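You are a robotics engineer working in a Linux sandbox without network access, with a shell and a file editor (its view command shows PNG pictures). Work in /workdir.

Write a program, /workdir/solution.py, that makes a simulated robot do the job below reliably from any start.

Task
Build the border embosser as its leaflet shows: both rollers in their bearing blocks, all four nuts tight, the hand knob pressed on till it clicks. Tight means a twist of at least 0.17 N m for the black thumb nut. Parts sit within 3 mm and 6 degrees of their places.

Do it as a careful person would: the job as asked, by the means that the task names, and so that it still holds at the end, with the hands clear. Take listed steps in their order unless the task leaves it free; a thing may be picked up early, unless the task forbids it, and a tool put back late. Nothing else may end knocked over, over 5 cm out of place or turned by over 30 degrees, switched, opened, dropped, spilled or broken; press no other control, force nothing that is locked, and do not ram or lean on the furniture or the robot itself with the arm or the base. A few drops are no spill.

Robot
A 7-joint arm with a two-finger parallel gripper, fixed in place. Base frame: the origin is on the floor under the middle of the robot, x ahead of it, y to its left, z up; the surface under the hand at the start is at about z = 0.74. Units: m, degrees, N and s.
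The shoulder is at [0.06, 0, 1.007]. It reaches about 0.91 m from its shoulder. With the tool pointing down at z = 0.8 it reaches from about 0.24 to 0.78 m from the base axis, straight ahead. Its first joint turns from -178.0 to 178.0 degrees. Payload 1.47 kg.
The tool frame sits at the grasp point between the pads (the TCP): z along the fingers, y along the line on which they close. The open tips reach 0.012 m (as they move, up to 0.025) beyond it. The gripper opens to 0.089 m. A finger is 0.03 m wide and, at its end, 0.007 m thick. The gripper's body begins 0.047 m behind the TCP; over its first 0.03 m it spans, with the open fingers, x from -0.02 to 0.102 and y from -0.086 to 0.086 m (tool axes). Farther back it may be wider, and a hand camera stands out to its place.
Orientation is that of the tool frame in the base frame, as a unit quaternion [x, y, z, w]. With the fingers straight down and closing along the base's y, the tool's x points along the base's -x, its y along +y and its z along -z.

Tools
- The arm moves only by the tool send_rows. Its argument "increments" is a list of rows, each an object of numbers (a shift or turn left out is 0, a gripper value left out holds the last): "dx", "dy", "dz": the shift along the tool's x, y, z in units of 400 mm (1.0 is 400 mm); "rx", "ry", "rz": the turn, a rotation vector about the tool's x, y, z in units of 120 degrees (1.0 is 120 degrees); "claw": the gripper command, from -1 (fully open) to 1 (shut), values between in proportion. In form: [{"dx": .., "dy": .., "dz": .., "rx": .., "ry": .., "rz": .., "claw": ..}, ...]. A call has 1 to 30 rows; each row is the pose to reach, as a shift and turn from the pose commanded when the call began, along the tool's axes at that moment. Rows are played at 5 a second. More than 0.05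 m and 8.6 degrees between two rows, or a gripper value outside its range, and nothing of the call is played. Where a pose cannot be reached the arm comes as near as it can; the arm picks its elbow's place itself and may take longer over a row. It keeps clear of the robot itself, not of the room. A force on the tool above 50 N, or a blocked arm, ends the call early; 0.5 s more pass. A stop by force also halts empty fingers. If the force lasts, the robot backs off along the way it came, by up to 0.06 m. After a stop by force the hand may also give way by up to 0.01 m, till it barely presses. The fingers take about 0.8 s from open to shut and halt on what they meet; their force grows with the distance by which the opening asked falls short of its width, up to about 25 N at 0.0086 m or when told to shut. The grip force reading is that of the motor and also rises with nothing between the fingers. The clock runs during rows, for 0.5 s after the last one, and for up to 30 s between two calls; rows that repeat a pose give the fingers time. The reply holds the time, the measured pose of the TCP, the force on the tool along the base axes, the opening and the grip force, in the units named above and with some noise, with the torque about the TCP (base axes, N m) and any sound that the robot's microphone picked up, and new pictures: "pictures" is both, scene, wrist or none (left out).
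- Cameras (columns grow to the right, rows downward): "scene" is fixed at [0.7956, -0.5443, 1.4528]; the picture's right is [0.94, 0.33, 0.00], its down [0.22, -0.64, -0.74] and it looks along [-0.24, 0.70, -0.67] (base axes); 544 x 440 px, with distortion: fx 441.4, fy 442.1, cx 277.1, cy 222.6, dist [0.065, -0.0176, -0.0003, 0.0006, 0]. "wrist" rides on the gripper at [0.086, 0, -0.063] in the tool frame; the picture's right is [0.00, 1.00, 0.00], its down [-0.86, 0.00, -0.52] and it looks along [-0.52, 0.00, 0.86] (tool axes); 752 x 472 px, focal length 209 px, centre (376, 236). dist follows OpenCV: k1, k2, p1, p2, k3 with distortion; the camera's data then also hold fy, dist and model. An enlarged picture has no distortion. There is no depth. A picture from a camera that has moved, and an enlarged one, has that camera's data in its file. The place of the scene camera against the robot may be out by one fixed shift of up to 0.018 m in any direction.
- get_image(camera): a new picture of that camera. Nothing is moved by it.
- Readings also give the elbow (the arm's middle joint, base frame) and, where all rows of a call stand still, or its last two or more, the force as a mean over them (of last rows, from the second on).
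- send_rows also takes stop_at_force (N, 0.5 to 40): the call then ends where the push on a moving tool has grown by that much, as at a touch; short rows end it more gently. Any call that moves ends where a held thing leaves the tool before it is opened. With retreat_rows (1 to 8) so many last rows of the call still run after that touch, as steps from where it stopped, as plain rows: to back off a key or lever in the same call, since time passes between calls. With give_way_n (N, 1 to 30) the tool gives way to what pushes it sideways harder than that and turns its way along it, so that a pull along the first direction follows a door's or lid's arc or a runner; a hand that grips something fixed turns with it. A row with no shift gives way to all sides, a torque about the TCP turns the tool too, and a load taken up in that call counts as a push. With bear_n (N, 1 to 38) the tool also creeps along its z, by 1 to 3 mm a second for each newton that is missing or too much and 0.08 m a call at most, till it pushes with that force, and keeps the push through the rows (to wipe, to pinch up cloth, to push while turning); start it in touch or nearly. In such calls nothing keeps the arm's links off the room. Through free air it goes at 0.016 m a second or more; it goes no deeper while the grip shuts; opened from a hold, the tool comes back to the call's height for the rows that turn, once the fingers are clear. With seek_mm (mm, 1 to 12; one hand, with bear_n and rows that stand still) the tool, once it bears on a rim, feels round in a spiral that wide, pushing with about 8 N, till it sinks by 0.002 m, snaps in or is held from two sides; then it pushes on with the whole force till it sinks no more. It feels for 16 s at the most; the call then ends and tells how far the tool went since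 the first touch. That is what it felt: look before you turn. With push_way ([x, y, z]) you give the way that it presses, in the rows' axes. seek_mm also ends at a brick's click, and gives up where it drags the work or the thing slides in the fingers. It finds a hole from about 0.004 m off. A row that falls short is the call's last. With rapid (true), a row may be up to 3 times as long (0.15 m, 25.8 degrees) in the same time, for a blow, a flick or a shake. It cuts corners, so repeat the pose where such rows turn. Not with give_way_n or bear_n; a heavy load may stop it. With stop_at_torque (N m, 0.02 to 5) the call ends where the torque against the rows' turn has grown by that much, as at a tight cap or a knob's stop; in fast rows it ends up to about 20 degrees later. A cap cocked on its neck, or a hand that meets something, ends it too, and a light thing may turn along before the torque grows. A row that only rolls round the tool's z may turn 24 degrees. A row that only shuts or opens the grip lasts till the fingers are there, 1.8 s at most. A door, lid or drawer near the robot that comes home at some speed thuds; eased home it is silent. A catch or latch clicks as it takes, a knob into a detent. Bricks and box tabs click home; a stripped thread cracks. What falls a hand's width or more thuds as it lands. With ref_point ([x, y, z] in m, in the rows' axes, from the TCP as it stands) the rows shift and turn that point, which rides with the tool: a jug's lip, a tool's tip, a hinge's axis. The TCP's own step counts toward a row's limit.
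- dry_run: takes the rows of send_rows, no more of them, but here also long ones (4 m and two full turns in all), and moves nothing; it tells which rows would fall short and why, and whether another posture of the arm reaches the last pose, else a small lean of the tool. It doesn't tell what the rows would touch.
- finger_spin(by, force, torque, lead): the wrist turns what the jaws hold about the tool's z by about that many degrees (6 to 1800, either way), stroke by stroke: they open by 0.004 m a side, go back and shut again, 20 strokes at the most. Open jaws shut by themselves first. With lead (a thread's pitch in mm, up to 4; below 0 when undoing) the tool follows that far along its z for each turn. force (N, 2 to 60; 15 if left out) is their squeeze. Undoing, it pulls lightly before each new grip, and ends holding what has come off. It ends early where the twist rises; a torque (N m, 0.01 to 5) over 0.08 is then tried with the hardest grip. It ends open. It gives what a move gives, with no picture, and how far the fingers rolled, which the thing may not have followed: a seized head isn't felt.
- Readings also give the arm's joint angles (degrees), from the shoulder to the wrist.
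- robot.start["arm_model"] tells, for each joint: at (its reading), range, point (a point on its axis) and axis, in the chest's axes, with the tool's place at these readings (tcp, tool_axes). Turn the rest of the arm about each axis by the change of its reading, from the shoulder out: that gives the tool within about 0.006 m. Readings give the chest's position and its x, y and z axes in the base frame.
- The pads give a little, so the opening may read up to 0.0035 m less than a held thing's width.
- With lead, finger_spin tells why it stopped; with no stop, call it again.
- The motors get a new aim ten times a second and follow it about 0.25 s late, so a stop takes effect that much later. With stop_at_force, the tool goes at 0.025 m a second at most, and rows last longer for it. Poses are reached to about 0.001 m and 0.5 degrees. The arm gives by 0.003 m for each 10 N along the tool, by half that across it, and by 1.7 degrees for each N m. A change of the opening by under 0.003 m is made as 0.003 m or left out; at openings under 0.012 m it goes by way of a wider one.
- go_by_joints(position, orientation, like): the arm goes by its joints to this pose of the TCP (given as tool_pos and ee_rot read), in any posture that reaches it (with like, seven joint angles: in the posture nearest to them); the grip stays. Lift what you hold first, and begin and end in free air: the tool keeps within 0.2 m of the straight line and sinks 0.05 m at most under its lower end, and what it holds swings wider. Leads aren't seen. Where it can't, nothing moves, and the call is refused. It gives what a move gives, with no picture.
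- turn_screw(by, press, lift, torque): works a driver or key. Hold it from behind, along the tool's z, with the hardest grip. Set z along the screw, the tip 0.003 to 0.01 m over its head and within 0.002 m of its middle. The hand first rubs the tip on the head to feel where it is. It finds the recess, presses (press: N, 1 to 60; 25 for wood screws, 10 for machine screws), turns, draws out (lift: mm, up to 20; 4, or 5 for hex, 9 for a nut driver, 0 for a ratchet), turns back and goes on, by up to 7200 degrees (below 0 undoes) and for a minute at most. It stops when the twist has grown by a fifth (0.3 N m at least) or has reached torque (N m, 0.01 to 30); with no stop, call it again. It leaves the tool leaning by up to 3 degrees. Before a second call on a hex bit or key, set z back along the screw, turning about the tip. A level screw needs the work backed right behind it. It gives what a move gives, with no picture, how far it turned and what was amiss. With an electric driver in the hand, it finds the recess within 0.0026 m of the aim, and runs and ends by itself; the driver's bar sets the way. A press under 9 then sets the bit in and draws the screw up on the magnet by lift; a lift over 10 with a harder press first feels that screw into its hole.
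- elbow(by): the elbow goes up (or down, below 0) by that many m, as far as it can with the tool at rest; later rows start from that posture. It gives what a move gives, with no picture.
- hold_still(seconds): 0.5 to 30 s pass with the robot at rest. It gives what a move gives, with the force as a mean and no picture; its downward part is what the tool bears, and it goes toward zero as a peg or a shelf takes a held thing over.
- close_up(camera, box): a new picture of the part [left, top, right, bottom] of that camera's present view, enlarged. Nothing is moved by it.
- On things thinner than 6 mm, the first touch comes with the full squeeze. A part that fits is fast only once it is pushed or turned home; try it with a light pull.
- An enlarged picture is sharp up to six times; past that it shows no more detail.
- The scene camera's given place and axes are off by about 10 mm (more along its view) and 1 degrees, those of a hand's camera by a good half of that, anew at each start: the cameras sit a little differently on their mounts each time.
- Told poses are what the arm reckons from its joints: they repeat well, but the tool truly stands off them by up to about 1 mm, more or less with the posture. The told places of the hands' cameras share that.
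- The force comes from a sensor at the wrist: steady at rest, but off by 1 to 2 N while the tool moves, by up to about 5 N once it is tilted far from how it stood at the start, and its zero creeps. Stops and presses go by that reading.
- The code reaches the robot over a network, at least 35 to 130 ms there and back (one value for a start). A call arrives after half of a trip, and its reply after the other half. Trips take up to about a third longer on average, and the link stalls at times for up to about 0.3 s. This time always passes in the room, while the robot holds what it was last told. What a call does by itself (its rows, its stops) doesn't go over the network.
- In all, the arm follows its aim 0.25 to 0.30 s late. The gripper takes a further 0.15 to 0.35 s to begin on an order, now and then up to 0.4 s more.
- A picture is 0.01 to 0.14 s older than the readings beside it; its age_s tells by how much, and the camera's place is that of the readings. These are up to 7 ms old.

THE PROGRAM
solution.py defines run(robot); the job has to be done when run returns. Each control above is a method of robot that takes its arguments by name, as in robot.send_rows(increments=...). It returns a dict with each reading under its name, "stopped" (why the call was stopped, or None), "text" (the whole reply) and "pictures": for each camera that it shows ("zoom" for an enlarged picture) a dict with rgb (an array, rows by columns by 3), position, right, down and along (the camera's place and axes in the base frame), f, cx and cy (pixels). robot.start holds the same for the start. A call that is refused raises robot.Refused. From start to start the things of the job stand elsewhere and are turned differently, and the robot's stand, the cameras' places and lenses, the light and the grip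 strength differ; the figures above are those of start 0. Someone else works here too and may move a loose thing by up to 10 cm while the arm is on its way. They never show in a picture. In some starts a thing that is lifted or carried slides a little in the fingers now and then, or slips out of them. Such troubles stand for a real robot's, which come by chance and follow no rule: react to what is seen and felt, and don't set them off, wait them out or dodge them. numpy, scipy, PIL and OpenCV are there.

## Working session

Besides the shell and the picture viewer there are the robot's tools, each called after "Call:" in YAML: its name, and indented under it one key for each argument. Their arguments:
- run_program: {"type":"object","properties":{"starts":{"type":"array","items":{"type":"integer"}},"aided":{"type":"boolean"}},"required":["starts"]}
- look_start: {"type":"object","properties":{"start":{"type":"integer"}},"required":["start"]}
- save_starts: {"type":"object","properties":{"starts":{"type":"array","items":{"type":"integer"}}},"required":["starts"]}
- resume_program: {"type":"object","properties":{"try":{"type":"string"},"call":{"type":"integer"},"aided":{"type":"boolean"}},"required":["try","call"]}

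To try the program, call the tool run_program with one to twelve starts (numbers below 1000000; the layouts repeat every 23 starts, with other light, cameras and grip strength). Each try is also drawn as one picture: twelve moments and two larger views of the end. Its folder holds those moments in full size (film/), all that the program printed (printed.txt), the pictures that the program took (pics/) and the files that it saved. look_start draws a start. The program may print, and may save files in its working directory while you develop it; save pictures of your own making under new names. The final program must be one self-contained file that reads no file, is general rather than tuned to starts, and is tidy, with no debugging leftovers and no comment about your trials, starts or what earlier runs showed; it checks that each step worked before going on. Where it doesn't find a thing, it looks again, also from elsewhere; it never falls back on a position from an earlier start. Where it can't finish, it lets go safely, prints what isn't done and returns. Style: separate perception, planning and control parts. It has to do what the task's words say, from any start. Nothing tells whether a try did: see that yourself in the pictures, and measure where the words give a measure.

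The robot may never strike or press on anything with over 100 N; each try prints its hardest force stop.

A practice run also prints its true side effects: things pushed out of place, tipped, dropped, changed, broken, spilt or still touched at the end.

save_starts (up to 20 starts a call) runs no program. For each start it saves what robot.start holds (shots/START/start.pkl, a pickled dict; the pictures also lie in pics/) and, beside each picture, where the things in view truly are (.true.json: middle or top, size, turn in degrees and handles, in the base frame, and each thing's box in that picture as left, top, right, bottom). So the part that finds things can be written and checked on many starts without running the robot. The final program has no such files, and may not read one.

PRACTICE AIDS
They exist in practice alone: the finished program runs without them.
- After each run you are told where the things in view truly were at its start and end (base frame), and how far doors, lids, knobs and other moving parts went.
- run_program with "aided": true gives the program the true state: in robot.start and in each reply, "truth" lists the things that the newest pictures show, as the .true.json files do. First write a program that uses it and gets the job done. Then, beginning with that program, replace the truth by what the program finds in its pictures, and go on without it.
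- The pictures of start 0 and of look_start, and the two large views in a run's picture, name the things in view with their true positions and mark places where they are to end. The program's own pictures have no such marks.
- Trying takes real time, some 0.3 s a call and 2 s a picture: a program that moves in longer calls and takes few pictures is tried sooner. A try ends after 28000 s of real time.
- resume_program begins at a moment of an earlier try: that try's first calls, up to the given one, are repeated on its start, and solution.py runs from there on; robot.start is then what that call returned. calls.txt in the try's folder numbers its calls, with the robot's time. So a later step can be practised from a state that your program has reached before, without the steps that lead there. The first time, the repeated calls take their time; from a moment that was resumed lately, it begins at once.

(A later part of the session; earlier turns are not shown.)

Call:
run_program:
  starts: [0,1,2,7,8,9,10,11]

```text
start 0: the program ran to its end; ended at 1576 s after 557 calls; force stops 0; side effects: none; picture: runs/015_start0/film.png
truly, at the start (base frame, m): black bearing block middle [0.287, 0.517, 0.752], turned -88.0 degrees; black bearing block middle [0.396, 0.502, 0.758], turned -65.0 degrees; white bearing block middle [0.456, 0.456, 0.761], turned -45.0 degrees; white bearing block middle [0.363, 0.397, 0.761], turned 92.0 degrees; blue bearing block middle [0.59, 0.547, 0.748], turned 41.0 degrees; blue bearing block middle [0.468, 0.255, 0.754], turned 149.0 degrees; black rubber roller middle [0.838, 0.088, 0.761], turned -135.0 degrees; gold pattern roller middle [0.794, 0.033, 0.761], turned -136.0 degrees; silver feed plate middle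 [0.466, 0.133, 0.761], turned 33.0 degrees; cream bridge middle [0.304, 0.304, 0.762], turned -45.0 degrees; red spacer middle [0.665, 0.035, 0.753], turned -45.0 degrees; red spacer middle [0.725, 0.03, 0.753], turned -160.0 degrees; red spacer middle [0.685, -0.129, 0.753], turned -168.0 degrees; red spacer middle [0.772, -0.119, 0.753], turned 102.0 degrees; black thumb nut middle [0.615, -0.014, 0.753], turned -45.0 degrees; black thumb nut middle [0.73, -0.05, 0.753], turned -16.0 degrees
truly, at the end (base frame, m): black bearing block middle [0.663, 0.197, 0.772], turned -44.0 degrees; black bearing block middle [0.578, 0.281, 0.772], turned -44.0 degrees; white bearing block middle [0.577, 0.281, 0.799], turned -45.0 degrees; white bearing block middle [0.663, 0.196, 0.799], turned 136.0 degrees; blue bearing block middle [0.663, 0.196, 0.823], turned -45.0 degrees; blue bearing block middle [0.577, 0.281, 0.823], turned 135.0 degrees; black rubber roller middle [0.62, 0.24, 0.783], turned -135.0 degrees; gold pattern roller middle [0.624, 0.234, 0.814], turned -135.0 degrees; silver feed plate middle [0.589, 0.208, 0.801], turned 135.0 degrees; cream bridge middle [0.62, 0.239, 0.853], turned 135.0 degrees; red spacer middle [0.596, 0.301, 0.838], turned -25.0 degrees; red spacer middle [0.683, 0.216, 0.838], turned -153.0 degrees; red spacer middle [0.557, 0.261, 0.838], turned -130.0 degrees; red spacer middle [0.643, 0.177, 0.838], turned 130.0 degrees; black thumb nut middle [0.558, 0.261, 0.859], turned -43.0 degrees; black thumb nut middle [0.682, 0.217, 0.859], turned -23.0 degrees
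Setback: the thumb nut is not where it was.
The embosser is built: four nuts are tight and the knob has clicked.

start 1: the program ran to its end; ended at 1455 s after 517 calls; force stops 0; side effects: none; picture: runs/015_start1/film.png
truly, at the start (base frame, m): black bearing block middle [0.29, 0.448, 0.758], turned 9.0 degrees; black bearing block middle [0.122, 0.417, 0.752], turned 115.0 degrees; white bearing block middle [0.385, 0.456, 0.761], turned -45.0 degrees; white bearing block middle [0.308, 0.378, 0.761], turned -45.0 degrees; blue bearing block middle [0.504, 0.589, 0.748], turned 143.0 degrees; blue bearing block middle [0.361, 0.325, 0.754], turned -45.0 degrees; black rubber roller middle [0.767, 0.088, 0.761], turned -135.0 degrees; gold pattern roller middle [0.724, 0.033, 0.761], turned -136.0 degrees; silver feed plate middle [0.409, 0.129, 0.759], turned 124.0 degrees; cream bridge middle [0.233, 0.304, 0.762], turned -45.0 degrees; red spacer middle [0.664, 0.117, 0.753], turned -116.0 degrees; red spacer middle [0.704, -0.02, 0.753], turned 78.0 degrees; red spacer middle [0.546, -0.076, 0.753], turned 65.0 degrees; red spacer middle [0.72, -0.231, 0.747], turned 132.0 degrees; black thumb nut middle [0.519, -0.028, 0.753], turned 80.0 degrees; black thumb nut middle [0.619, -0.05, 0.753], turned -167.0 degrees
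truly, at the end (base frame, m): black bearing block middle [0.507, 0.281, 0.772], turned -44.0 degrees; black bearing block middle [0.593, 0.196, 0.772], turned 135.0 degrees; white bearing block middle [0.507, 0.281, 0.799], turned -45.0 degrees; white bearing block middle [0.592, 0.196, 0.799], turned -45.0 degrees; blue bearing block middle [0.592, 0.196, 0.823], turned 135.0 degrees; blue bearing block middle [0.507, 0.281, 0.823], turned -45.0 degrees; black rubber roller middle [0.549, 0.24, 0.783], turned -135.0 degrees; gold pattern roller middle [0.554, 0.234, 0.814], turned 45.0 degrees; silver feed plate middle [0.519, 0.208, 0.801], turned 135.0 degrees; cream bridge middle [0.55, 0.239, 0.853], turned 135.0 degrees; red spacer middle [0.527, 0.301, 0.838], turned -79.0 degrees; red spacer middle [0.612, 0.216, 0.838], turned 100.0 degrees; red spacer middle [0.488, 0.261, 0.838], turned 105.0 degrees; red spacer middle [0.573, 0.177, 0.838], turned 172.0 degrees; black thumb nut middle [0.527, 0.301, 0.859], turned 110.0 degrees; black thumb nut middle [0.572, 0.176, 0.859], turned -141.0 degrees
Setback: the white bearing block slipped out of the fingers.
The embosser is built: four nuts are tight and the knob has clicked.

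start 2: the program ran to its end; ended at 1505 s after 496 calls; force stops 0; side effects: none; picture: runs/015_start2/film.png
truly, at the start (base frame, m): black bearing block middle [0.236, 0.484, 0.757], turned -25.0 degrees; black bearing block middle [0.163, 0.487, 0.752], turned 119.0 degrees; white bearing block middle [0.406, 0.457, 0.761], turned 109.0 degrees; white bearing block middle [0.298, 0.397, 0.761], turned 63.0 degrees; blue bearing block middle [0.375, 0.556, 0.752], turned -117.0 degrees; blue bearing block middle [0.378, 0.325, 0.754], turned 122.0 degrees; black rubber roller middle [0.767, 0.088, 0.761], turned -135.0 degrees; gold pattern roller middle [0.724, 0.033, 0.761], turned -136.0 degrees; silver feed plate middle [0.389, 0.143, 0.761], turned 73.0 degrees; cream bridge middle [0.233, 0.304, 0.762], turned -45.0 degrees; red spacer middle [0.722, -0.154, 0.75], turned -2.0 degrees; red spacer middle [0.627, -0.098, 0.753], turned 4.0 degrees; red spacer middle [0.608, -0.007, 0.753], turned -22.0 degrees; red spacer middle [0.669, -0.127, 0.753], turned -54.0 degrees; black thumb nut middle [0.544, -0.014, 0.753], turned -45.0 degrees; black thumb nut middle [0.651, -0.03, 0.753], turned 42.0 degrees
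truly, at the end (base frame, m): black bearing block middle [0.593, 0.196, 0.772], turned -45.0 degrees; black bearing block middle [0.508, 0.282, 0.772], turned 136.0 degrees; white bearing block middle [0.508, 0.282, 0.799], turned 135.0 degrees; white bearing block middle [0.592, 0.196, 0.799], turned 135.0 degrees; blue bearing block middle [0.592, 0.196, 0.823], turned -45.0 degrees; blue bearing block middle [0.508, 0.282, 0.823], turned 135.0 degrees; black rubber roller middle [0.55, 0.239, 0.783], turned 45.0 degrees; gold pattern roller middle [0.554, 0.234, 0.814], turned 45.0 degrees; silver feed plate middle [0.519, 0.209, 0.801], turned 135.0 degrees; cream bridge middle [0.549, 0.239, 0.853], turned 135.0 degrees; red spacer middle [0.572, 0.176, 0.838], turned 46.0 degrees; red spacer middle [0.487, 0.262, 0.838], turned 44.0 degrees; red spacer middle [0.612, 0.216, 0.838], turned -3.0 degrees; red spacer middle [0.527, 0.301, 0.838], turned -12.0 degrees; black thumb nut middle [0.488, 0.262, 0.859], turned -34.0 degrees; black thumb nut middle [0.612, 0.216, 0.859], turned 35.0 degrees
The embosser is built: four nuts are tight and the knob has clicked.

start 7: the program ran to its end; ended at 1451 s after 508 calls; force stops 0; side effects: none; picture: runs/015_start7/film.png
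truly, at the start (base frame, m): black bearing block middle [0.417, 0.544, 0.758], turned 150.0 degrees; black bearing block middle [0.268, 0.548, 0.756], turned 34.0 degrees; white bearing block middle [0.421, 0.491, 0.761], turned -45.0 degrees; white bearing block middle [0.343, 0.414, 0.761], turned -45.0 degrees; blue bearing block middle [0.453, 0.444, 0.754], turned -2.0 degrees; blue bearing block middle [0.413, 0.352, 0.754], turned 5.0 degrees; black rubber roller middle [0.803, 0.124, 0.761], turned -135.0 degrees; gold pattern roller middle [0.759, 0.068, 0.761], turned -135.0 degrees; silver feed plate middle [0.386, 0.241, 0.759], turned 137.0 degrees; cream bridge middle [0.245, 0.335, 0.76], turned -78.0 degrees; red spacer middle [0.779, -0.021, 0.753], turned 149.0 degrees; red spacer middle [0.632, -0.086, 0.753], turned 125.0 degrees; red spacer middle [0.676, 0.076, 0.753], turned -159.0 degrees; red spacer middle [0.804, -0.111, 0.747], turned -37.0 degrees; black thumb nut middle [0.57, 0.004, 0.753], turned 85.0 degrees; black thumb nut middle [0.643, -0.048, 0.753], turned -49.0 degrees
truly, at the end (base frame, m): black bearing block middle [0.543, 0.317, 0.772], turned 134.0 degrees; black bearing block middle [0.628, 0.231, 0.772], turned -45.0 degrees; white bearing block middle [0.543, 0.316, 0.799], turned -45.0 degrees; white bearing block middle [0.628, 0.231, 0.799], turned -45.0 degrees; blue bearing block middle [0.543, 0.317, 0.823], turned -45.0 degrees; blue bearing block middle [0.627, 0.231, 0.823], turned -45.0 degrees; black rubber roller middle [0.586, 0.274, 0.783], turned -135.0 degrees; gold pattern roller middle [0.59, 0.269, 0.814], turned 45.0 degrees; silver feed plate middle [0.554, 0.244, 0.801], turned 135.0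 degrees; cream bridge middle [0.584, 0.274, 0.853], turned 135.0 degrees; red spacer middle [0.562, 0.337, 0.838], turned -173.0 degrees; red spacer middle [0.647, 0.252, 0.838], turned 107.0 degrees; red spacer middle [0.523, 0.297, 0.838], turned -138.0 degrees; red spacer middle [0.607, 0.211, 0.838], turned -7.0 degrees; black thumb nut middle [0.523, 0.297, 0.859], turned 81.0 degrees; black thumb nut middle [0.562, 0.336, 0.859], turned -8.0 degrees
Setback: the white bearing block slipped out of the fingers.
The embosser is built: four nuts are tight and the knob has clicked.

start 8: the program ran to its end; ended at 1492 s after 511 calls; force stops 0; side effects: none; picture: runs/015_start8/film.png
truly, at the start (base frame, m): black bearing block middle [0.196, 0.702, 0.755], turned 41.0 degrees; black bearing block middle [0.259, 0.799, 0.752], turned -162.0 degrees; white bearing block middle [0.385, 0.668, 0.761], turned -45.0 degrees; white bearing block middle [0.339, 0.607, 0.761], turned 23.0 degrees; blue bearing block middle [0.438, 0.615, 0.754], turned -45.0 degrees; blue bearing block middle [0.361, 0.537, 0.754], turned -45.0 degrees; black rubber roller middle [0.767, 0.301, 0.761], turned -135.0 degrees; gold pattern roller middle [0.724, 0.245, 0.761], turned -136.0 degrees; silver feed plate middle [0.378, 0.378, 0.761], turned -45.0 degrees; cream bridge middle [0.215, 0.491, 0.76], turned -20.0 degrees; red spacer middle [0.582, 0.223, 0.753], turned 76.0 degrees; red spacer middle [0.692, 0.221, 0.753], turned 163.0 degrees; red spacer middle [0.646, 0.25, 0.753], turned 44.0 degrees; red spacer middle [0.768, 0.073, 0.747], turned 15.0 degrees; black thumb nut middle [0.701, 0.115, 0.753], turned -136.0 degrees; black thumb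 nut middle [0.729, 0.18, 0.753], turned -140.0 degrees
truly, at the end (base frame, m): black bearing block middle [0.508, 0.494, 0.772], turned -45.0 degrees; black bearing block middle [0.592, 0.409, 0.772], turned 135.0 degrees; white bearing block middle [0.592, 0.409, 0.799], turned -45.0 degrees; white bearing block middle [0.508, 0.494, 0.799], turned -45.0 degrees; blue bearing block middle [0.592, 0.409, 0.823], turned -45.0 degrees; blue bearing block middle [0.508, 0.494, 0.823], turned -45.0 degrees; gold pattern roller middle [0.555, 0.447, 0.814], turned 45.0 degrees; silver feed plate middle [0.52, 0.421, 0.801], turned -45.0 degrees; cream bridge middle [0.55, 0.452, 0.853], turned 135.0 degrees; red spacer middle [0.528, 0.514, 0.838], turned 103.0 degrees; red spacer middle [0.612, 0.428, 0.838], turned -176.0 degrees; red spacer middle [0.488, 0.475, 0.838], turned 68.0 degrees; red spacer middle [0.572, 0.389, 0.838], turned 45.0 degrees; black thumb nut middle [0.612, 0.428, 0.859], turned -159.0 degrees; black thumb nut middle [0.572, 0.389, 0.859], turned -116.0 degrees; black thumb nut middle [0.488, 0.474, 0.859], turned 168.0 degrees
Setback: the blue bearing block slipped out of the fingers.
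The embosser is built: four nuts are tight and the knob has clicked.

start 9: the program ran to its end; ended at 1452 s after 502 calls; force stops 0; side effects: none; picture: runs/015_start9/film.png
truly, at the start (base frame, m): black bearing block middle [0.217, 0.576, 0.755], turned -138.0 degrees; black bearing block middle [0.301, 0.491, 0.758], turned -153.0 degrees; white bearing block middle [0.437, 0.553, 0.761], turned -59.0 degrees; white bearing block middle [0.385, 0.566, 0.761], turned 137.0 degrees; blue bearing block middle [0.602, 0.45, 0.754], turned 67.0 degrees; blue bearing block middle [0.396, 0.431, 0.754], turned -45.0 degrees; black rubber roller middle [0.803, 0.194, 0.761], turned -135.0 degrees; gold pattern roller middle [0.759, 0.139, 0.761], turned -135.0 degrees; silver feed plate middle [0.421, 0.248, 0.76], turned 43.0 degrees; cream bridge middle [0.269, 0.41, 0.762], turned -45.0 degrees; red spacer middle [0.587, 0.065, 0.753], turned 81.0 degrees; red spacer middle [0.641, 0.05, 0.753], turned 11.0 degrees; red spacer middle [0.664, 0.128, 0.753], turned -74.0 degrees; red spacer middle [0.749, -0.106, 0.747], turned 139.0 degrees; black thumb nut middle [0.74, 0.002, 0.753], turned 38.0 degrees; black thumb nut middle [0.603, 0.019, 0.753], turned 54.0 degrees
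truly, at the end (base frame, m): black bearing block middle [0.628, 0.303, 0.772], turned 134.0 degrees; black bearing block middle [0.543, 0.388, 0.772], turned 135.0 degrees; white bearing block middle [0.543, 0.388, 0.799], turned -45.0 degrees; white bearing block middle [0.628, 0.303, 0.799], turned 135.0 degrees; blue bearing block middle [0.627, 0.303, 0.823], turned 135.0 degrees; blue bearing block middle [0.544, 0.388, 0.823], turned -45.0 degrees; black rubber roller middle [0.585, 0.346, 0.783], turned -135.0 degrees; gold pattern roller middle [0.591, 0.341, 0.814], turned -135.0 degrees; silver feed plate middle [0.555, 0.315, 0.801], turned 135.0 degrees; cream bridge middle [0.586, 0.346, 0.853], turned 135.0 degrees; red spacer middle [0.648, 0.322, 0.838], turned 106.0 degrees; red spacer middle [0.524, 0.369, 0.838], turned 51.0 degrees; red spacer middle [0.563, 0.408, 0.838], turned -33.0 degrees; red spacer middle [0.607, 0.283, 0.838], turned -178.0 degrees; black thumb nut middle [0.563, 0.408, 0.859], turned 79.0 degrees; black thumb nut middle [0.648, 0.322, 0.859], turned 62.0 degrees
The embosser is built: four nuts are tight and the knob has clicked.

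start 10: the program ran to its end; ended at 278 s after 129 calls; force stops 0; side effects: none; picture: runs/015_start10/film.png
truly, at the start (base frame, m): black bearing block middle [0.106, 0.537, 0.758], turned -112.0 degrees; black bearing block middle [0.131, 0.613, 0.756], turned -169.0 degrees; white bearing block middle [0.274, 0.54, 0.761], turned 171.0 degrees; white bearing block middle [0.202, 0.484, 0.761], turned -45.0 degrees; blue bearing block middle [0.482, 0.459, 0.748], turned -135.0 degrees; blue bearing block middle [0.29, 0.389, 0.754], turned 85.0 degrees; black rubber roller middle [0.661, 0.194, 0.761], turned -135.0 degrees; gold pattern roller middle [0.618, 0.139, 0.761], turned -135.0 degrees; silver feed plate middle [0.236, 0.32, 0.758], turned -29.0 degrees; cream bridge middle [0.127, 0.41, 0.762], turned -45.0 degrees; red spacer middle [0.524, 0.19, 0.753], turned 40.0 degrees; red spacer middle [0.551, 0.129, 0.753], turned -71.0 degrees; red spacer middle [0.55, 0.041, 0.753], turned -135.0 degrees; red spacer middle [0.615, 0.014, 0.753], turned -45.0 degrees; black thumb nut middle [0.575, -0.013, 0.753], turned -142.0 degrees; black thumb nut middle [0.583, 0.066, 0.753], turned -92.0 degrees
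truly, at the end (base frame, m): black bearing block middle [0.401, 0.388, 0.772], turned 135.0 degrees; black bearing block middle [0.486, 0.303, 0.772], turned 135.0 degrees; white bearing block middle [0.274, 0.54, 0.761], turned 171.0 degrees; white bearing block middle [0.202, 0.484, 0.761], turned -45.0 degrees; blue bearing block middle [0.482, 0.459, 0.748], turned -135.0 degrees; blue bearing block middle [0.29, 0.389, 0.754], turned 85.0 degrees; black rubber roller middle [0.444, 0.345, 0.784], turned 45.0 degrees; gold pattern roller middle [0.618, 0.139, 0.761], turned -135.0 degrees; silver feed plate middle [0.236, 0.32, 0.758], turned -29.0 degrees; cream bridge middle [0.127, 0.41, 0.762], turned -45.0 degrees; red spacer middle [0.524, 0.19, 0.753], turned 40.0 degrees; red spacer middle [0.551, 0.129, 0.753], turned -71.0 degrees; red spacer middle [0.55, 0.041, 0.753], turned -135.0 degrees; red spacer middle [0.615, 0.014, 0.753], turned -45.0 degrees; black thumb nut middle [0.575, -0.013, 0.753], turned -142.0 degrees; black thumb nut middle [0.583, 0.066, 0.753], turned -92.0 degrees
Setback: the feed plate cannot be taken as it lies.
Setback: the feed plate cannot be taken as it lies.
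Setback: the feed plate cannot be taken as it lies.
Setback: the feed plate cannot be taken as it lies.
Setback: the feed plate cannot be taken as it lies.
Setback: the feed plate cannot be taken as it lies.
Setback: the feed plate cannot be taken as it lies.
Setback: the feed plate cannot be taken as it lies.
Setback: the feed plate cannot be taken as it lies.
Setback: the feed plate cannot be taken as it lies.
Not finished, because the feed plate cannot be taken as it lies. Still to be mounted: feed plate, white bearing block, white bearing block, gold roller, blue bearing block, blue bearing block, spacer, spacer, spacer, spacer, bridge, thumb nut, thumb nut, thumb nut, thumb nut, hand knob.

start 11: the program ran to its end; ended at 186 s after 110 calls; force stops 0; side effects: none; picture: runs/015_start11/film.png
truly, at the start (base frame, m): black bearing block middle [0.145, 0.63, 0.756], turned 66.0 degrees; black bearing block middle [0.232, 0.699, 0.757], turned 85.0 degrees; white bearing block middle [0.349, 0.651, 0.761], turned 94.0 degrees; white bearing block middle [0.269, 0.58, 0.761], turned -41.0 degrees; blue bearing block middle [0.424, 0.6, 0.754], turned -112.0 degrees; blue bearing block middle [0.355, 0.501, 0.754], turned -42.0 degrees; black rubber roller middle [0.732, 0.265, 0.761], turned -135.0 degrees; gold pattern roller middle [0.688, 0.21, 0.761], turned -135.0 degrees; silver feed plate middle [0.302, 0.377, 0.758], turned 41.0 degrees; cream bridge middle [0.198, 0.481, 0.762], turned -45.0 degrees; red spacer middle [0.725, 0.012, 0.747], turned -70.0 degrees; red spacer middle [0.614, 0.156, 0.753], turned 12.0 degrees; red spacer middle [0.646, 0.074, 0.753], turned 101.0 degrees; red spacer middle [0.487, 0.134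, 0.753], turned -105.0 degrees; black thumb nut middle [0.662, 0.002, 0.75], turned -122.0 degrees; black thumb nut middle [0.649, 0.134, 0.753], turned -51.0 degrees
truly, at the end (base frame, m): black bearing block middle [0.473, 0.458, 0.772], turned -45.0 degrees; black bearing block middle [0.232, 0.699, 0.757], turned 86.0 degrees; white bearing block middle [0.349, 0.651, 0.761], turned 94.0 degrees; white bearing block middle [0.269, 0.58, 0.761], turned -41.0 degrees; blue bearing block middle [0.424, 0.6, 0.754], turned -112.0 degrees; blue bearing block middle [0.355, 0.501, 0.754], turned -42.0 degrees; black rubber roller middle [0.732, 0.265, 0.761], turned -135.0 degrees; gold pattern roller middle [0.688, 0.21, 0.761], turned -135.0 degrees; silver feed plate middle [0.302, 0.377, 0.758], turned 41.0 degrees; cream bridge middle [0.198, 0.481, 0.762], turned -45.0 degrees; red spacer middle [0.725, 0.012, 0.747], turned -70.0 degrees; red spacer middle [0.614, 0.156, 0.753], turned 12.0 degrees; red spacer middle [0.646, 0.074, 0.753], turned 101.0 degrees; red spacer middle [0.487, 0.134, 0.753], turned -105.0 degrees; black thumb nut middle [0.662, 0.002, 0.75], turned -121.0 degrees; black thumb nut middle [0.649, 0.134, 0.753], turned -51.0 degrees
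Setback: no good hold on the black bearing block.
Setback: no good hold on the black bearing block.
Setback: no good hold on the black bearing block.
Setback: no good hold on the black bearing block.
Setback: no good hold on the black bearing block.
Setback: no good hold on the black bearing block.
Setback: no good hold on the black bearing block.
Setback: no good hold on the black bearing block.
Setback: no good hold on the black bearing block.
Setback: no good hold on the black bearing block.
Not finished, because no good hold on the black bearing block. Still to be mounted: black bearing block, rubber roller, feed plate, white bearing block, white bearing block, gold roller, blue bearing block, blue bearing block, spacer, spacer, spacer, spacer, bridge, thumb nut, thumb nut, thumb nut, thumb nut, hand knob.
```

```bash
cd /workdir && ls && ls runs | tail -20 && cat dev/brief.sh && cat runs/015_start0/exp.txt && wc -l src/*.py
```

```text
dev
pics
runs
shots
solution.py
src
start0
view
011_start6
011_start7
011_start8
011_start9
012_start5
013_start5
014_start0
014_start1
014_start2
014_start3
014_start4
014_start6
015_start0
015_start1
015_start10
015_start11
015_start2
015_start7
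015_start8
015_start9
#!/bin/bash
# brief.sh RUN: only what is unusual in a trace
python3 - "$@" <<'P'
import sys,re
for run in sys.argv[1:]:
    print('==',run); L=open(f'/workdir/runs/{run}/trace.txt').read().split('\n'); step=''
    for l in L:
        if 'STEP' in l: step=l.split('STEP')[1].split()[0]; continue
        keep=False
        if re.search(r'!!|SEEK|go_round|lay_down|stock|thud|crack|Traceback|Error|survey|seat None|again None',l): keep=True
        m=re.search(r'cost (\d+)',l)
        if m and int(m[1])>55: keep=True
        m=re.search(r"(look_again|seat) \('([\d.]+)', '\[(.*?)\] \[(.*?)\]",l)
        if m:
            p=[abs(float(x)) for x in m[3].split()]; a=[abs(float(x)) for x in m[4].split()]
            if float(m[2])<0.68 or max(a)>3 or (max(p)>3 if m[1]=='look_again' else max(p[:2])>1.2 or (p[2]>1.8 and int(step) not in range(14,18))): keep=True
        m=re.search(r'in hand \[.*?\] \[(.*?)\] \[(.*?)\] ([\d.]+)',l)
        if m and (float(m[3])<0.68 or max(abs(float(x)) for x in m[2].split())>1.8 or max(abs(float(x)) for x in m[1].split())>2.5): keep=True
        m=re.search(r' base \[(.*?)\] \[(.*?)\] ([\d.]+)',l)
        if m and (float(m[3])<0.6 or max(abs(float(x)) for x in m[1].split())>1.6): keep=True
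        if 'stop:' in l and 'changed by as much' not in l and 'rose to the torque' not in l and 'snap' not in l: keep=True
        m=re.search(r'stop:.* F \[(.*?)\]',l)
        if m and max(abs(float(x)) for x in m[1].split())>6: keep=True
        if keep: print('s'+step,re.sub(r'np.float64\((\d+\.\d{0,4})\d*\)',r'\1',re.sub(r' +',' ',l))[:210])
P
nut 1 0.0231 [0.09, 0.09, -0.02]
1 0.81 [0.04, 0.04, 0.15] [ 0.54 -0.42  0.4 ] None
2 2.19 [0.0, 0.02, 0.13] [ 0.53 -0.24  0.27] None
3 3.0 [-0.03, 0.06, 0.16] [ 0.53 -0.32  0.22] None
4 3.81 [0.02, 0.05, 0.1] [ 0.53 -0.35  0.37] None
5 5.07 [0.12, -0.02, 0.12] [ 0.36 -0.6   0.43] None
6 5.88 [0.02, 0.03, 0.15] [ 0.4  -0.59  0.36] None
7 6.81 [-0.06, 0.04, 0.17] [ 0.5  -0.55  0.45] None
8 7.86 [-0.08, 0.04, 0.21] [ 0.66 -0.43  0.34] None
9 8.9 [-0.06, 0.09, 0.17] [ 0.41 -0.47  0.4 ] None
10 9.84 [0.08, -0.05, 0.2] [ 0.44 -0.36  0.45] None
11 11.24 [0.1, 0.07, 0.13] [ 0.4  -0.35  0.48] None
12 11.93 [0.05, -0.04, 0.24] [ 0.32 -0.43  0.58] None
nut 2 0.0231 [-0.08, 0.04, 0.01]
1 -0.92 [-0.12, 0.07, -0.07] [0.39 0.25 0.43] None
2 -2.06 [-0.06, 0.05, -0.11] [0.33 0.22 0.37] None
3 -2.98 [-0.1, 0.06, -0.08] [0.33 0.26 0.34] None
4 -4.01 [-0.11, 0.06, -0.05] [0.3  0.23 0.35] None
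5 -4.93 [-0.1, 0.05, -0.07] [0.34 0.27 0.32] None
6 -6.07 [-0.11, 0.01, -0.03] [0.45 0.18 0.4 ] None
7 -7.0 [-0.16, 0.06, -0.02] [0.53 0.21 0.43] None
8 -7.91 [-0.13, 0.02, -0.02] [0.6  0.2  0.38] None
9 -8.95 [-0.06, 0.03, -0.06] [0.49 0.23 0.39] None
10 -9.98 [-0.11, 0.03, -0.03] [0.43 0.27 0.44] None
11 -11.13 [-0.01, 0.08, -0.07] [0.45 0.26 0.31] None
12 -12.05 [-0.06, 0.06, -0.04] [0.51 0.36 0.27] None
knob 0 [69.1 -0.  54.5] [ 4.33  1.23 -0.87] None
knob 1 [69.1  0.1 54.5] [ 2.71 -0.4  -0.41] None
knob 2 [69.   0.1 54.5] [ 2.61 -0.4  -0.42] None
knob 3 [69.1  0.2 54.4] [ 1.44 -0.   -0.29] None
knob 4 [70.4 -0.3 54.3] [-0.74  0.63 -0.25] None
knob 5 [72.  -0.3 54.4] [-0.38 -0.14 -0.17] None
knob 6 [72.  -0.2 54.4] [ 0.44 -0.25 -0.32] None
knob 7 [73.2  0.  54.4] [-0.69 -0.17 -0.35] None
knob 8 [73.3 -0.  54.4] [-0.58  0.05 -0.41] None
knob 9 [73.6 -0.2 54.4] [-1.26  0.64 -0.39] None
knob 10 [73.7 -0.1 54.4] [-2.9  -0.68  0.21] None
knob 11 [73.8 -0.  54.4] [-3.92 -0.66  0.36] None
knob 10 [73.8  0.1 54.4] [-4.92 -0.52  0.47] None
knob 9 [73.8  0.1 54.4] [-4.88 -0.47  0.41] None
knob 8 [73.8  0.1 54.4] [-4.03 -0.84  0.35] None
knob 7 [73.8 -0.1 54.4] [-3.29  0.39  0.03] None
knob 6 [73.7 -0.2 54.4] [-2.39  0.63 -0.27] None
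knob 5 [73.3 -0.2 54.5] [ 0.47  0.08 -0.25] None
knob 4 [70.6 -0.  54.6] [ 1.07  0.06 -0.34] None
knob 3 [70.5 -0.1 54.6] [ 0.56 -0.01 -0.33] None
knob 2 [69.9  0.2 54.5] [ 1.12 -0.13 -0.33] None
knob 1 [69.9  0.1 54.5] [ 0.69  0.12 -0.36] None
knob 0 [69.3 -0.3 54.4] [ 2.44  1.04 -0.9 ] None
knob -1 [69.3 -0.3 54.4] [ 2.83  1.35 -1.02] None
knob -2 [69.2 -0.5 54.4] [ 4.98  1.7  -1.43] None
    14 src/00_head.py
   258 src/10_geometry.py
   229 src/20_parts.py
   156 src/30_edges.py
   150 src/32_search.py
    80 src/34_calibration.py
   123 src/36_finder.py
    94 src/40_bench.py
   104 src/50_kinematics.py
    66 src/55_planning.py
   114 src/57_grasping.py
    96 src/70_arm.py
    83 src/72_pilot.py
   179 src/74_scout.py
   170 src/76_fitter.py
   136 src/90_job.py
  2052 total
```

```bash
cd /workdir && dev/brief.sh 015_start10 015_start11 2>&1 | cut -c1-260 | head -120
```

```text
== 015_start10
s  30 52 stock: turned feed plate 0.57 -> 0.85 4
s  30 52 stock: turned gold roller 0.63 -> 0.74 3
s  30 52 stock: turned gold roller 0.63 -> 0.74 3
s  30 52 stock: turned gold roller 0.63 -> 0.74 3
s  30 52 stock: turned hand knob 0.76 -> 0.82 4
s  30 52 stock: turned hand knob 0.76 -> 0.82 4
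s  30 52 stock: turned hand knob 0.76 -> 0.82 4
s  30 52 stock: turned hand knob 0.76 -> 0.82 4
s  30 52 survey [-3.4 2.9 1.3] [-0.3 -0.2 -0.2] [0.4441 0.3445 0.7599] [('space', 0.77), ('space', 0.76), ('gold ', 0.74)] 19
s3  92 176 !! carry_out Setback the feed plate cannot be taken as it lies
s3  96 186 stock [('feed ', 0.92, [-128.0, -165.0, -11.0], 174), ('feed ', 0.35, [-266.0, -168.0, -6.0], 164), ('feed ', 0.03, [-37.0, -59.0, 7.0], 8)]
s3  96 186 !! carry_out Setback the feed plate cannot be taken as it lies
s3  100 196 stock [('feed ', 0.92, [-128.0, -165.0, -11.0], 174), ('feed ', 0.4, [-267.0, -187.0, -8.0], 159), ('feed ', 0.1, [-58.0, 11.0, 1.0], 172), ('feed ', 0.09, [-55.0, -6.0, 16.0], 180), ('feed ', 0.03, [-
s3  100 196 !! carry_out Setback the feed plate cannot be taken as it lies
s3  104 206 stock [('feed ', 0.92, [-128.0, -165.0, -11.0], 174), ('feed ', 0.43, [-151.0, -171.0, 2.0], 174), ('feed ', 0.41, [-258.0, -187.0, -16.0], 162), ('feed ', 0.05, [-35.0, 14.0, 3.0], 174), ('feed ', 0.0
s3  104 206 !! carry_out Setback the feed plate cannot be taken as it lies
s3  108 217 stock [('feed ', 0.9, [-128.0, -165.0, -11.0], 174), ('feed ', 0.4, [-256.0, -187.0, -14.0], 163), ('feed ', 0.33, [-267.0, -166.0, -3.0], 171), ('feed ', 0.05, [-39.0, -60.0, 5.0], 174), ('feed ', 0.0
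s3  108 217 !! carry_out Setback the feed plate cannot be taken as it lies
s3  112 227 stock [('feed ', 0.91, [-128.0, -165.0, -10.0], 174), ('feed ', 0.43, [-150.0, -171.0, 2.0], 173), ('feed ', 0.37, [-248.0, -189.0, -3.0], 164), ('feed ', 0.04, [-39.0, -59.0, 3.0], 171), ('feed ', 0.0
s3  112 227 !! carry_out Setback the feed plate cannot be taken as it lies
s3  116 238 stock [('feed ', 0.92, [-128.0, -165.0, -10.0], 174), ('feed ', 0.33, [-266.0, -166.0, -2.0], 171), ('feed ', 0.04, [-39.0, -60.0, 4.0], 169)]
s3  116 238 !! carry_out Setback the feed plate cannot be taken as it lies
s3  120 248 stock [('feed ', 0.92, [-128.0, -165.0, -11.0], 174), ('feed ', 0.44, [-150.0, -171.0, 3.0], 176), ('feed ', 0.04, [-34.0, -58.0, 3.0], 10), ('feed ', 0.04, [-39.0, -60.0, 5.0], 167)]
s3  120 248 !! carry_out Setback the feed plate cannot be taken as it lies
s3  124 259 stock [('feed ', 0.92, [-128.0, -165.0, -11.0], 174), ('feed ', 0.47, [-150.0, -170.0, 1.0], 172), ('feed ', 0.13, [-57.0, 13.0, 2.0], 177)]
s3  124 259 !! carry_out Setback the feed plate cannot be taken as it lies
s3  128 269 stock [('feed ', 0.92, [-128.0, -165.0, -11.0], 174), ('feed ', 0.4, [-261.0, -188.0, -18.0], 165), ('feed ', 0.34, [-267.0, -166.0, -4.0], 173), ('feed ', 0.04, [-27.0, 28.0, 7.0], 168), ('feed ', 0.0
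s3  128 269 !! carry_out Setback the feed plate cannot be taken as it lies
== 015_start11
s  29 51 stock: turned gold roller 0.61 -> 0.72 3
s  29 51 stock: turned gold roller 0.61 -> 0.72 3
s  29 51 stock: turned hand knob 0.75 -> 0.79 4
s  29 51 stock: turned hand knob 0.75 -> 0.79 4
s  29 51 stock: turned hand knob 0.75 -> 0.79 4
s  29 51 stock: turned hand knob 0.75 -> 0.79 4
s  29 51 survey [-2.4 4.4 2.1] [0.7 0. 0.7] [0.5137 0.416 0.7609] [('space', 0.72), ('gold ', 0.72), ('space', 0.6)] 19
s0  38 98 in hand [ 0.6 -0. 5. ] [ 0.1 -0.2 0.1] [ 0.5 -0.1 5. ] 0.93
s1  49 113 take [-400. 1. -2.] cost 75 lean 17/20 roll -11/-100 [-15. 0. 27.]
s1  51 117 look_again ('0.80', '[-1.9 0.4 0.7] [0.1 6.9 0.4]')
s1  53 119 look_again ('0.86', '[ 2.4 -0.1 -0.4] [ 0. -6.6 -0.1]')
s1  55 121 look_again ('0.78', '[-2.9 0.1 0.3] [0.5 7.3 0. ]')
s1  55 121 !! take Setback no good hold on the black bearing block
s1  55 121 take [-400. 0. -2.] cost 58 lean 10/20 roll -10/-99 [-10. 0. 23.]
s1  57 123 look_again ('0.87', '[ 3. -0.1 0.1] [-0.6 -7.3 0. ]')
s1  59 125 look_again ('0.78', '[-2.9 0.1 0.7] [ 0.7 7.9 -0.1]')
s1  61 127 look_again ('0.87', '[ 3. -0. -0.2] [-0.7 -7.9 0. ]')
s1  61 127 !! take Setback no good hold on the black bearing block
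s1  61 127 take [-401. 1. -2.] cost 75 lean 16/20 roll -11/-100 [-15. 0. 27.]
s1  63 130 look_again ('0.79', '[-2.7 -0. 0.7] [-0. 7.6 0. ]')
s1  65 132 look_again ('0.86', '[ 2.6 0.1 -0.3] [ 0. -7.6 -0. ]')
s1  67 135 look_again ('0.79', '[-2.7 -0.3 0.4] [-0.5 7.6 0. ]')
s1  67 135 !! take Setback no good hold on the black bearing block
s1  67 135 take [-400. 0. -1.] cost 62 lean 10/20 roll -10/-99 [-11. 0. 26.]
s1  69 136 look_again ('0.87', '[ 2.8 0. -0.1] [ 0.5 -7.6 -0. ]')
s1  71 139 look_again ('0.78', '[-2.9 0.1 0.1] [ 0.3 7.6 -0. ]')
s1  73 141 look_again ('0.86', '[2.8 0.2 0.5] [-0.3 -7.5 0. ]')
s1  73 141 !! take Setback no good hold on the black bearing block
s1  73 141 take [-401. 1. -2.] cost 75 lean 16/20 roll -11/-100 [-15. 0. 27.]
s1  75 144 look_again ('0.77', '[-2.9 -0. 0.2] [-0.1 7.9 0. ]')
s1  77 146 look_again ('0.86', '[ 3. -0.1 -0.1] [-0.1 -7.9 0. ]')
s1  79 148 look_again ('0.78', '[-2.6 0.4 0.6] [ 0.3 7.9 -0. ]')
s1  79 148 !! take Setback no good hold on the black bearing block
s1  79 148 take [-400. 0. -1.] cost 58 lean 9/20 roll -10/-99 [-10. 0. 23.]
s1  81 150 look_again ('0.87', '[ 2.9 -0.4 -0.1] [-0.2 -7.9 0. ]')
s1  83 152 look_again ('0.78', '[-2.9 0.2 0.4] [ 0. 7.7 -0. ]')
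s1  85 154 look_again ('0.86', '[ 2.8 -0.2 0. ] [ 0.1 -7.7 -0. ]')
s1  85 154 !! take Setback no good hold on the black bearing block
s1  85 154 take [-401. 1. -2.] cost 75 lean 16/20 roll -11/-100 [-15. 0. 27.]
s1  87 158 look_again ('0.78', '[-2.7 0.3 0.5] [ 0.4 8. -0. ]')
s1  89 159 look_again ('0.87', '[ 2.7 -0.3 -0.1] [-0.4 -8. 0. ]')
s1  91 162 look_again ('0.79', '[-2.6 0. 0.3] [-0. 7.6 0. ]')
s1  91 162 !! take Setback no good hold on the black bearing block
s1  91 162 take [-400. 0. -1.] cost 62 lean 10/20 roll -10/-99 [-11. 0. 26.]
s1  93 164 look_again ('0.87', '[ 2.6 0.1 -0.2] [ 0.1 -7.6 -0.1]')
s1  95 166 look_again ('0.79', '[-2.5 -0.2 0.7] [-0.2 7.5 0.1]')
s1  97 168 look_again ('0.87', '[ 2.7 0.1 -0.3] [ 0. -7.4 -0. ]')
s1  97 168 !! take Setback no good hold on the black bearing block
s1  97 168 take [-400. 1. -2.] cost 75 lean 16/20 roll -11/-100 [-15. 0. 27.]
s1  99 171 look_again ('0.78', '[-2.8 0.3 0.7] [ 0.4 7.6 -0. ]')
s1  101 173 look_again ('0.87', '[ 2.9 -0.1 -0.2] [-0.5 -7.6 0.1]')
s1  103 175 look_again ('0.76', '[-2.9 -0. 0.2] [ 0.2 8. -0. ]')
s1  103 175 !! take Setback no good hold on the black bearing block
s1  103 175 take [-400. 0. -2.] cost 61 lean 9/20 roll -10/-99 [-11. 0. 26.]
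s1  105 177 look_again ('0.87', '[2.8 0. 0.2] [-0.1 -8. -0. ]')
s1  107 180 look_again ('0.78', '[-2.6 0.1 0.3] [ 0.2 7.8 -0. ]')
s1  109 182 look_again ('0.87', '[ 3. -0.2 -0.2] [-0.1 -7.8 0. ]')
s1  109 182 !! take Setback no good hold on the black bearing block
```

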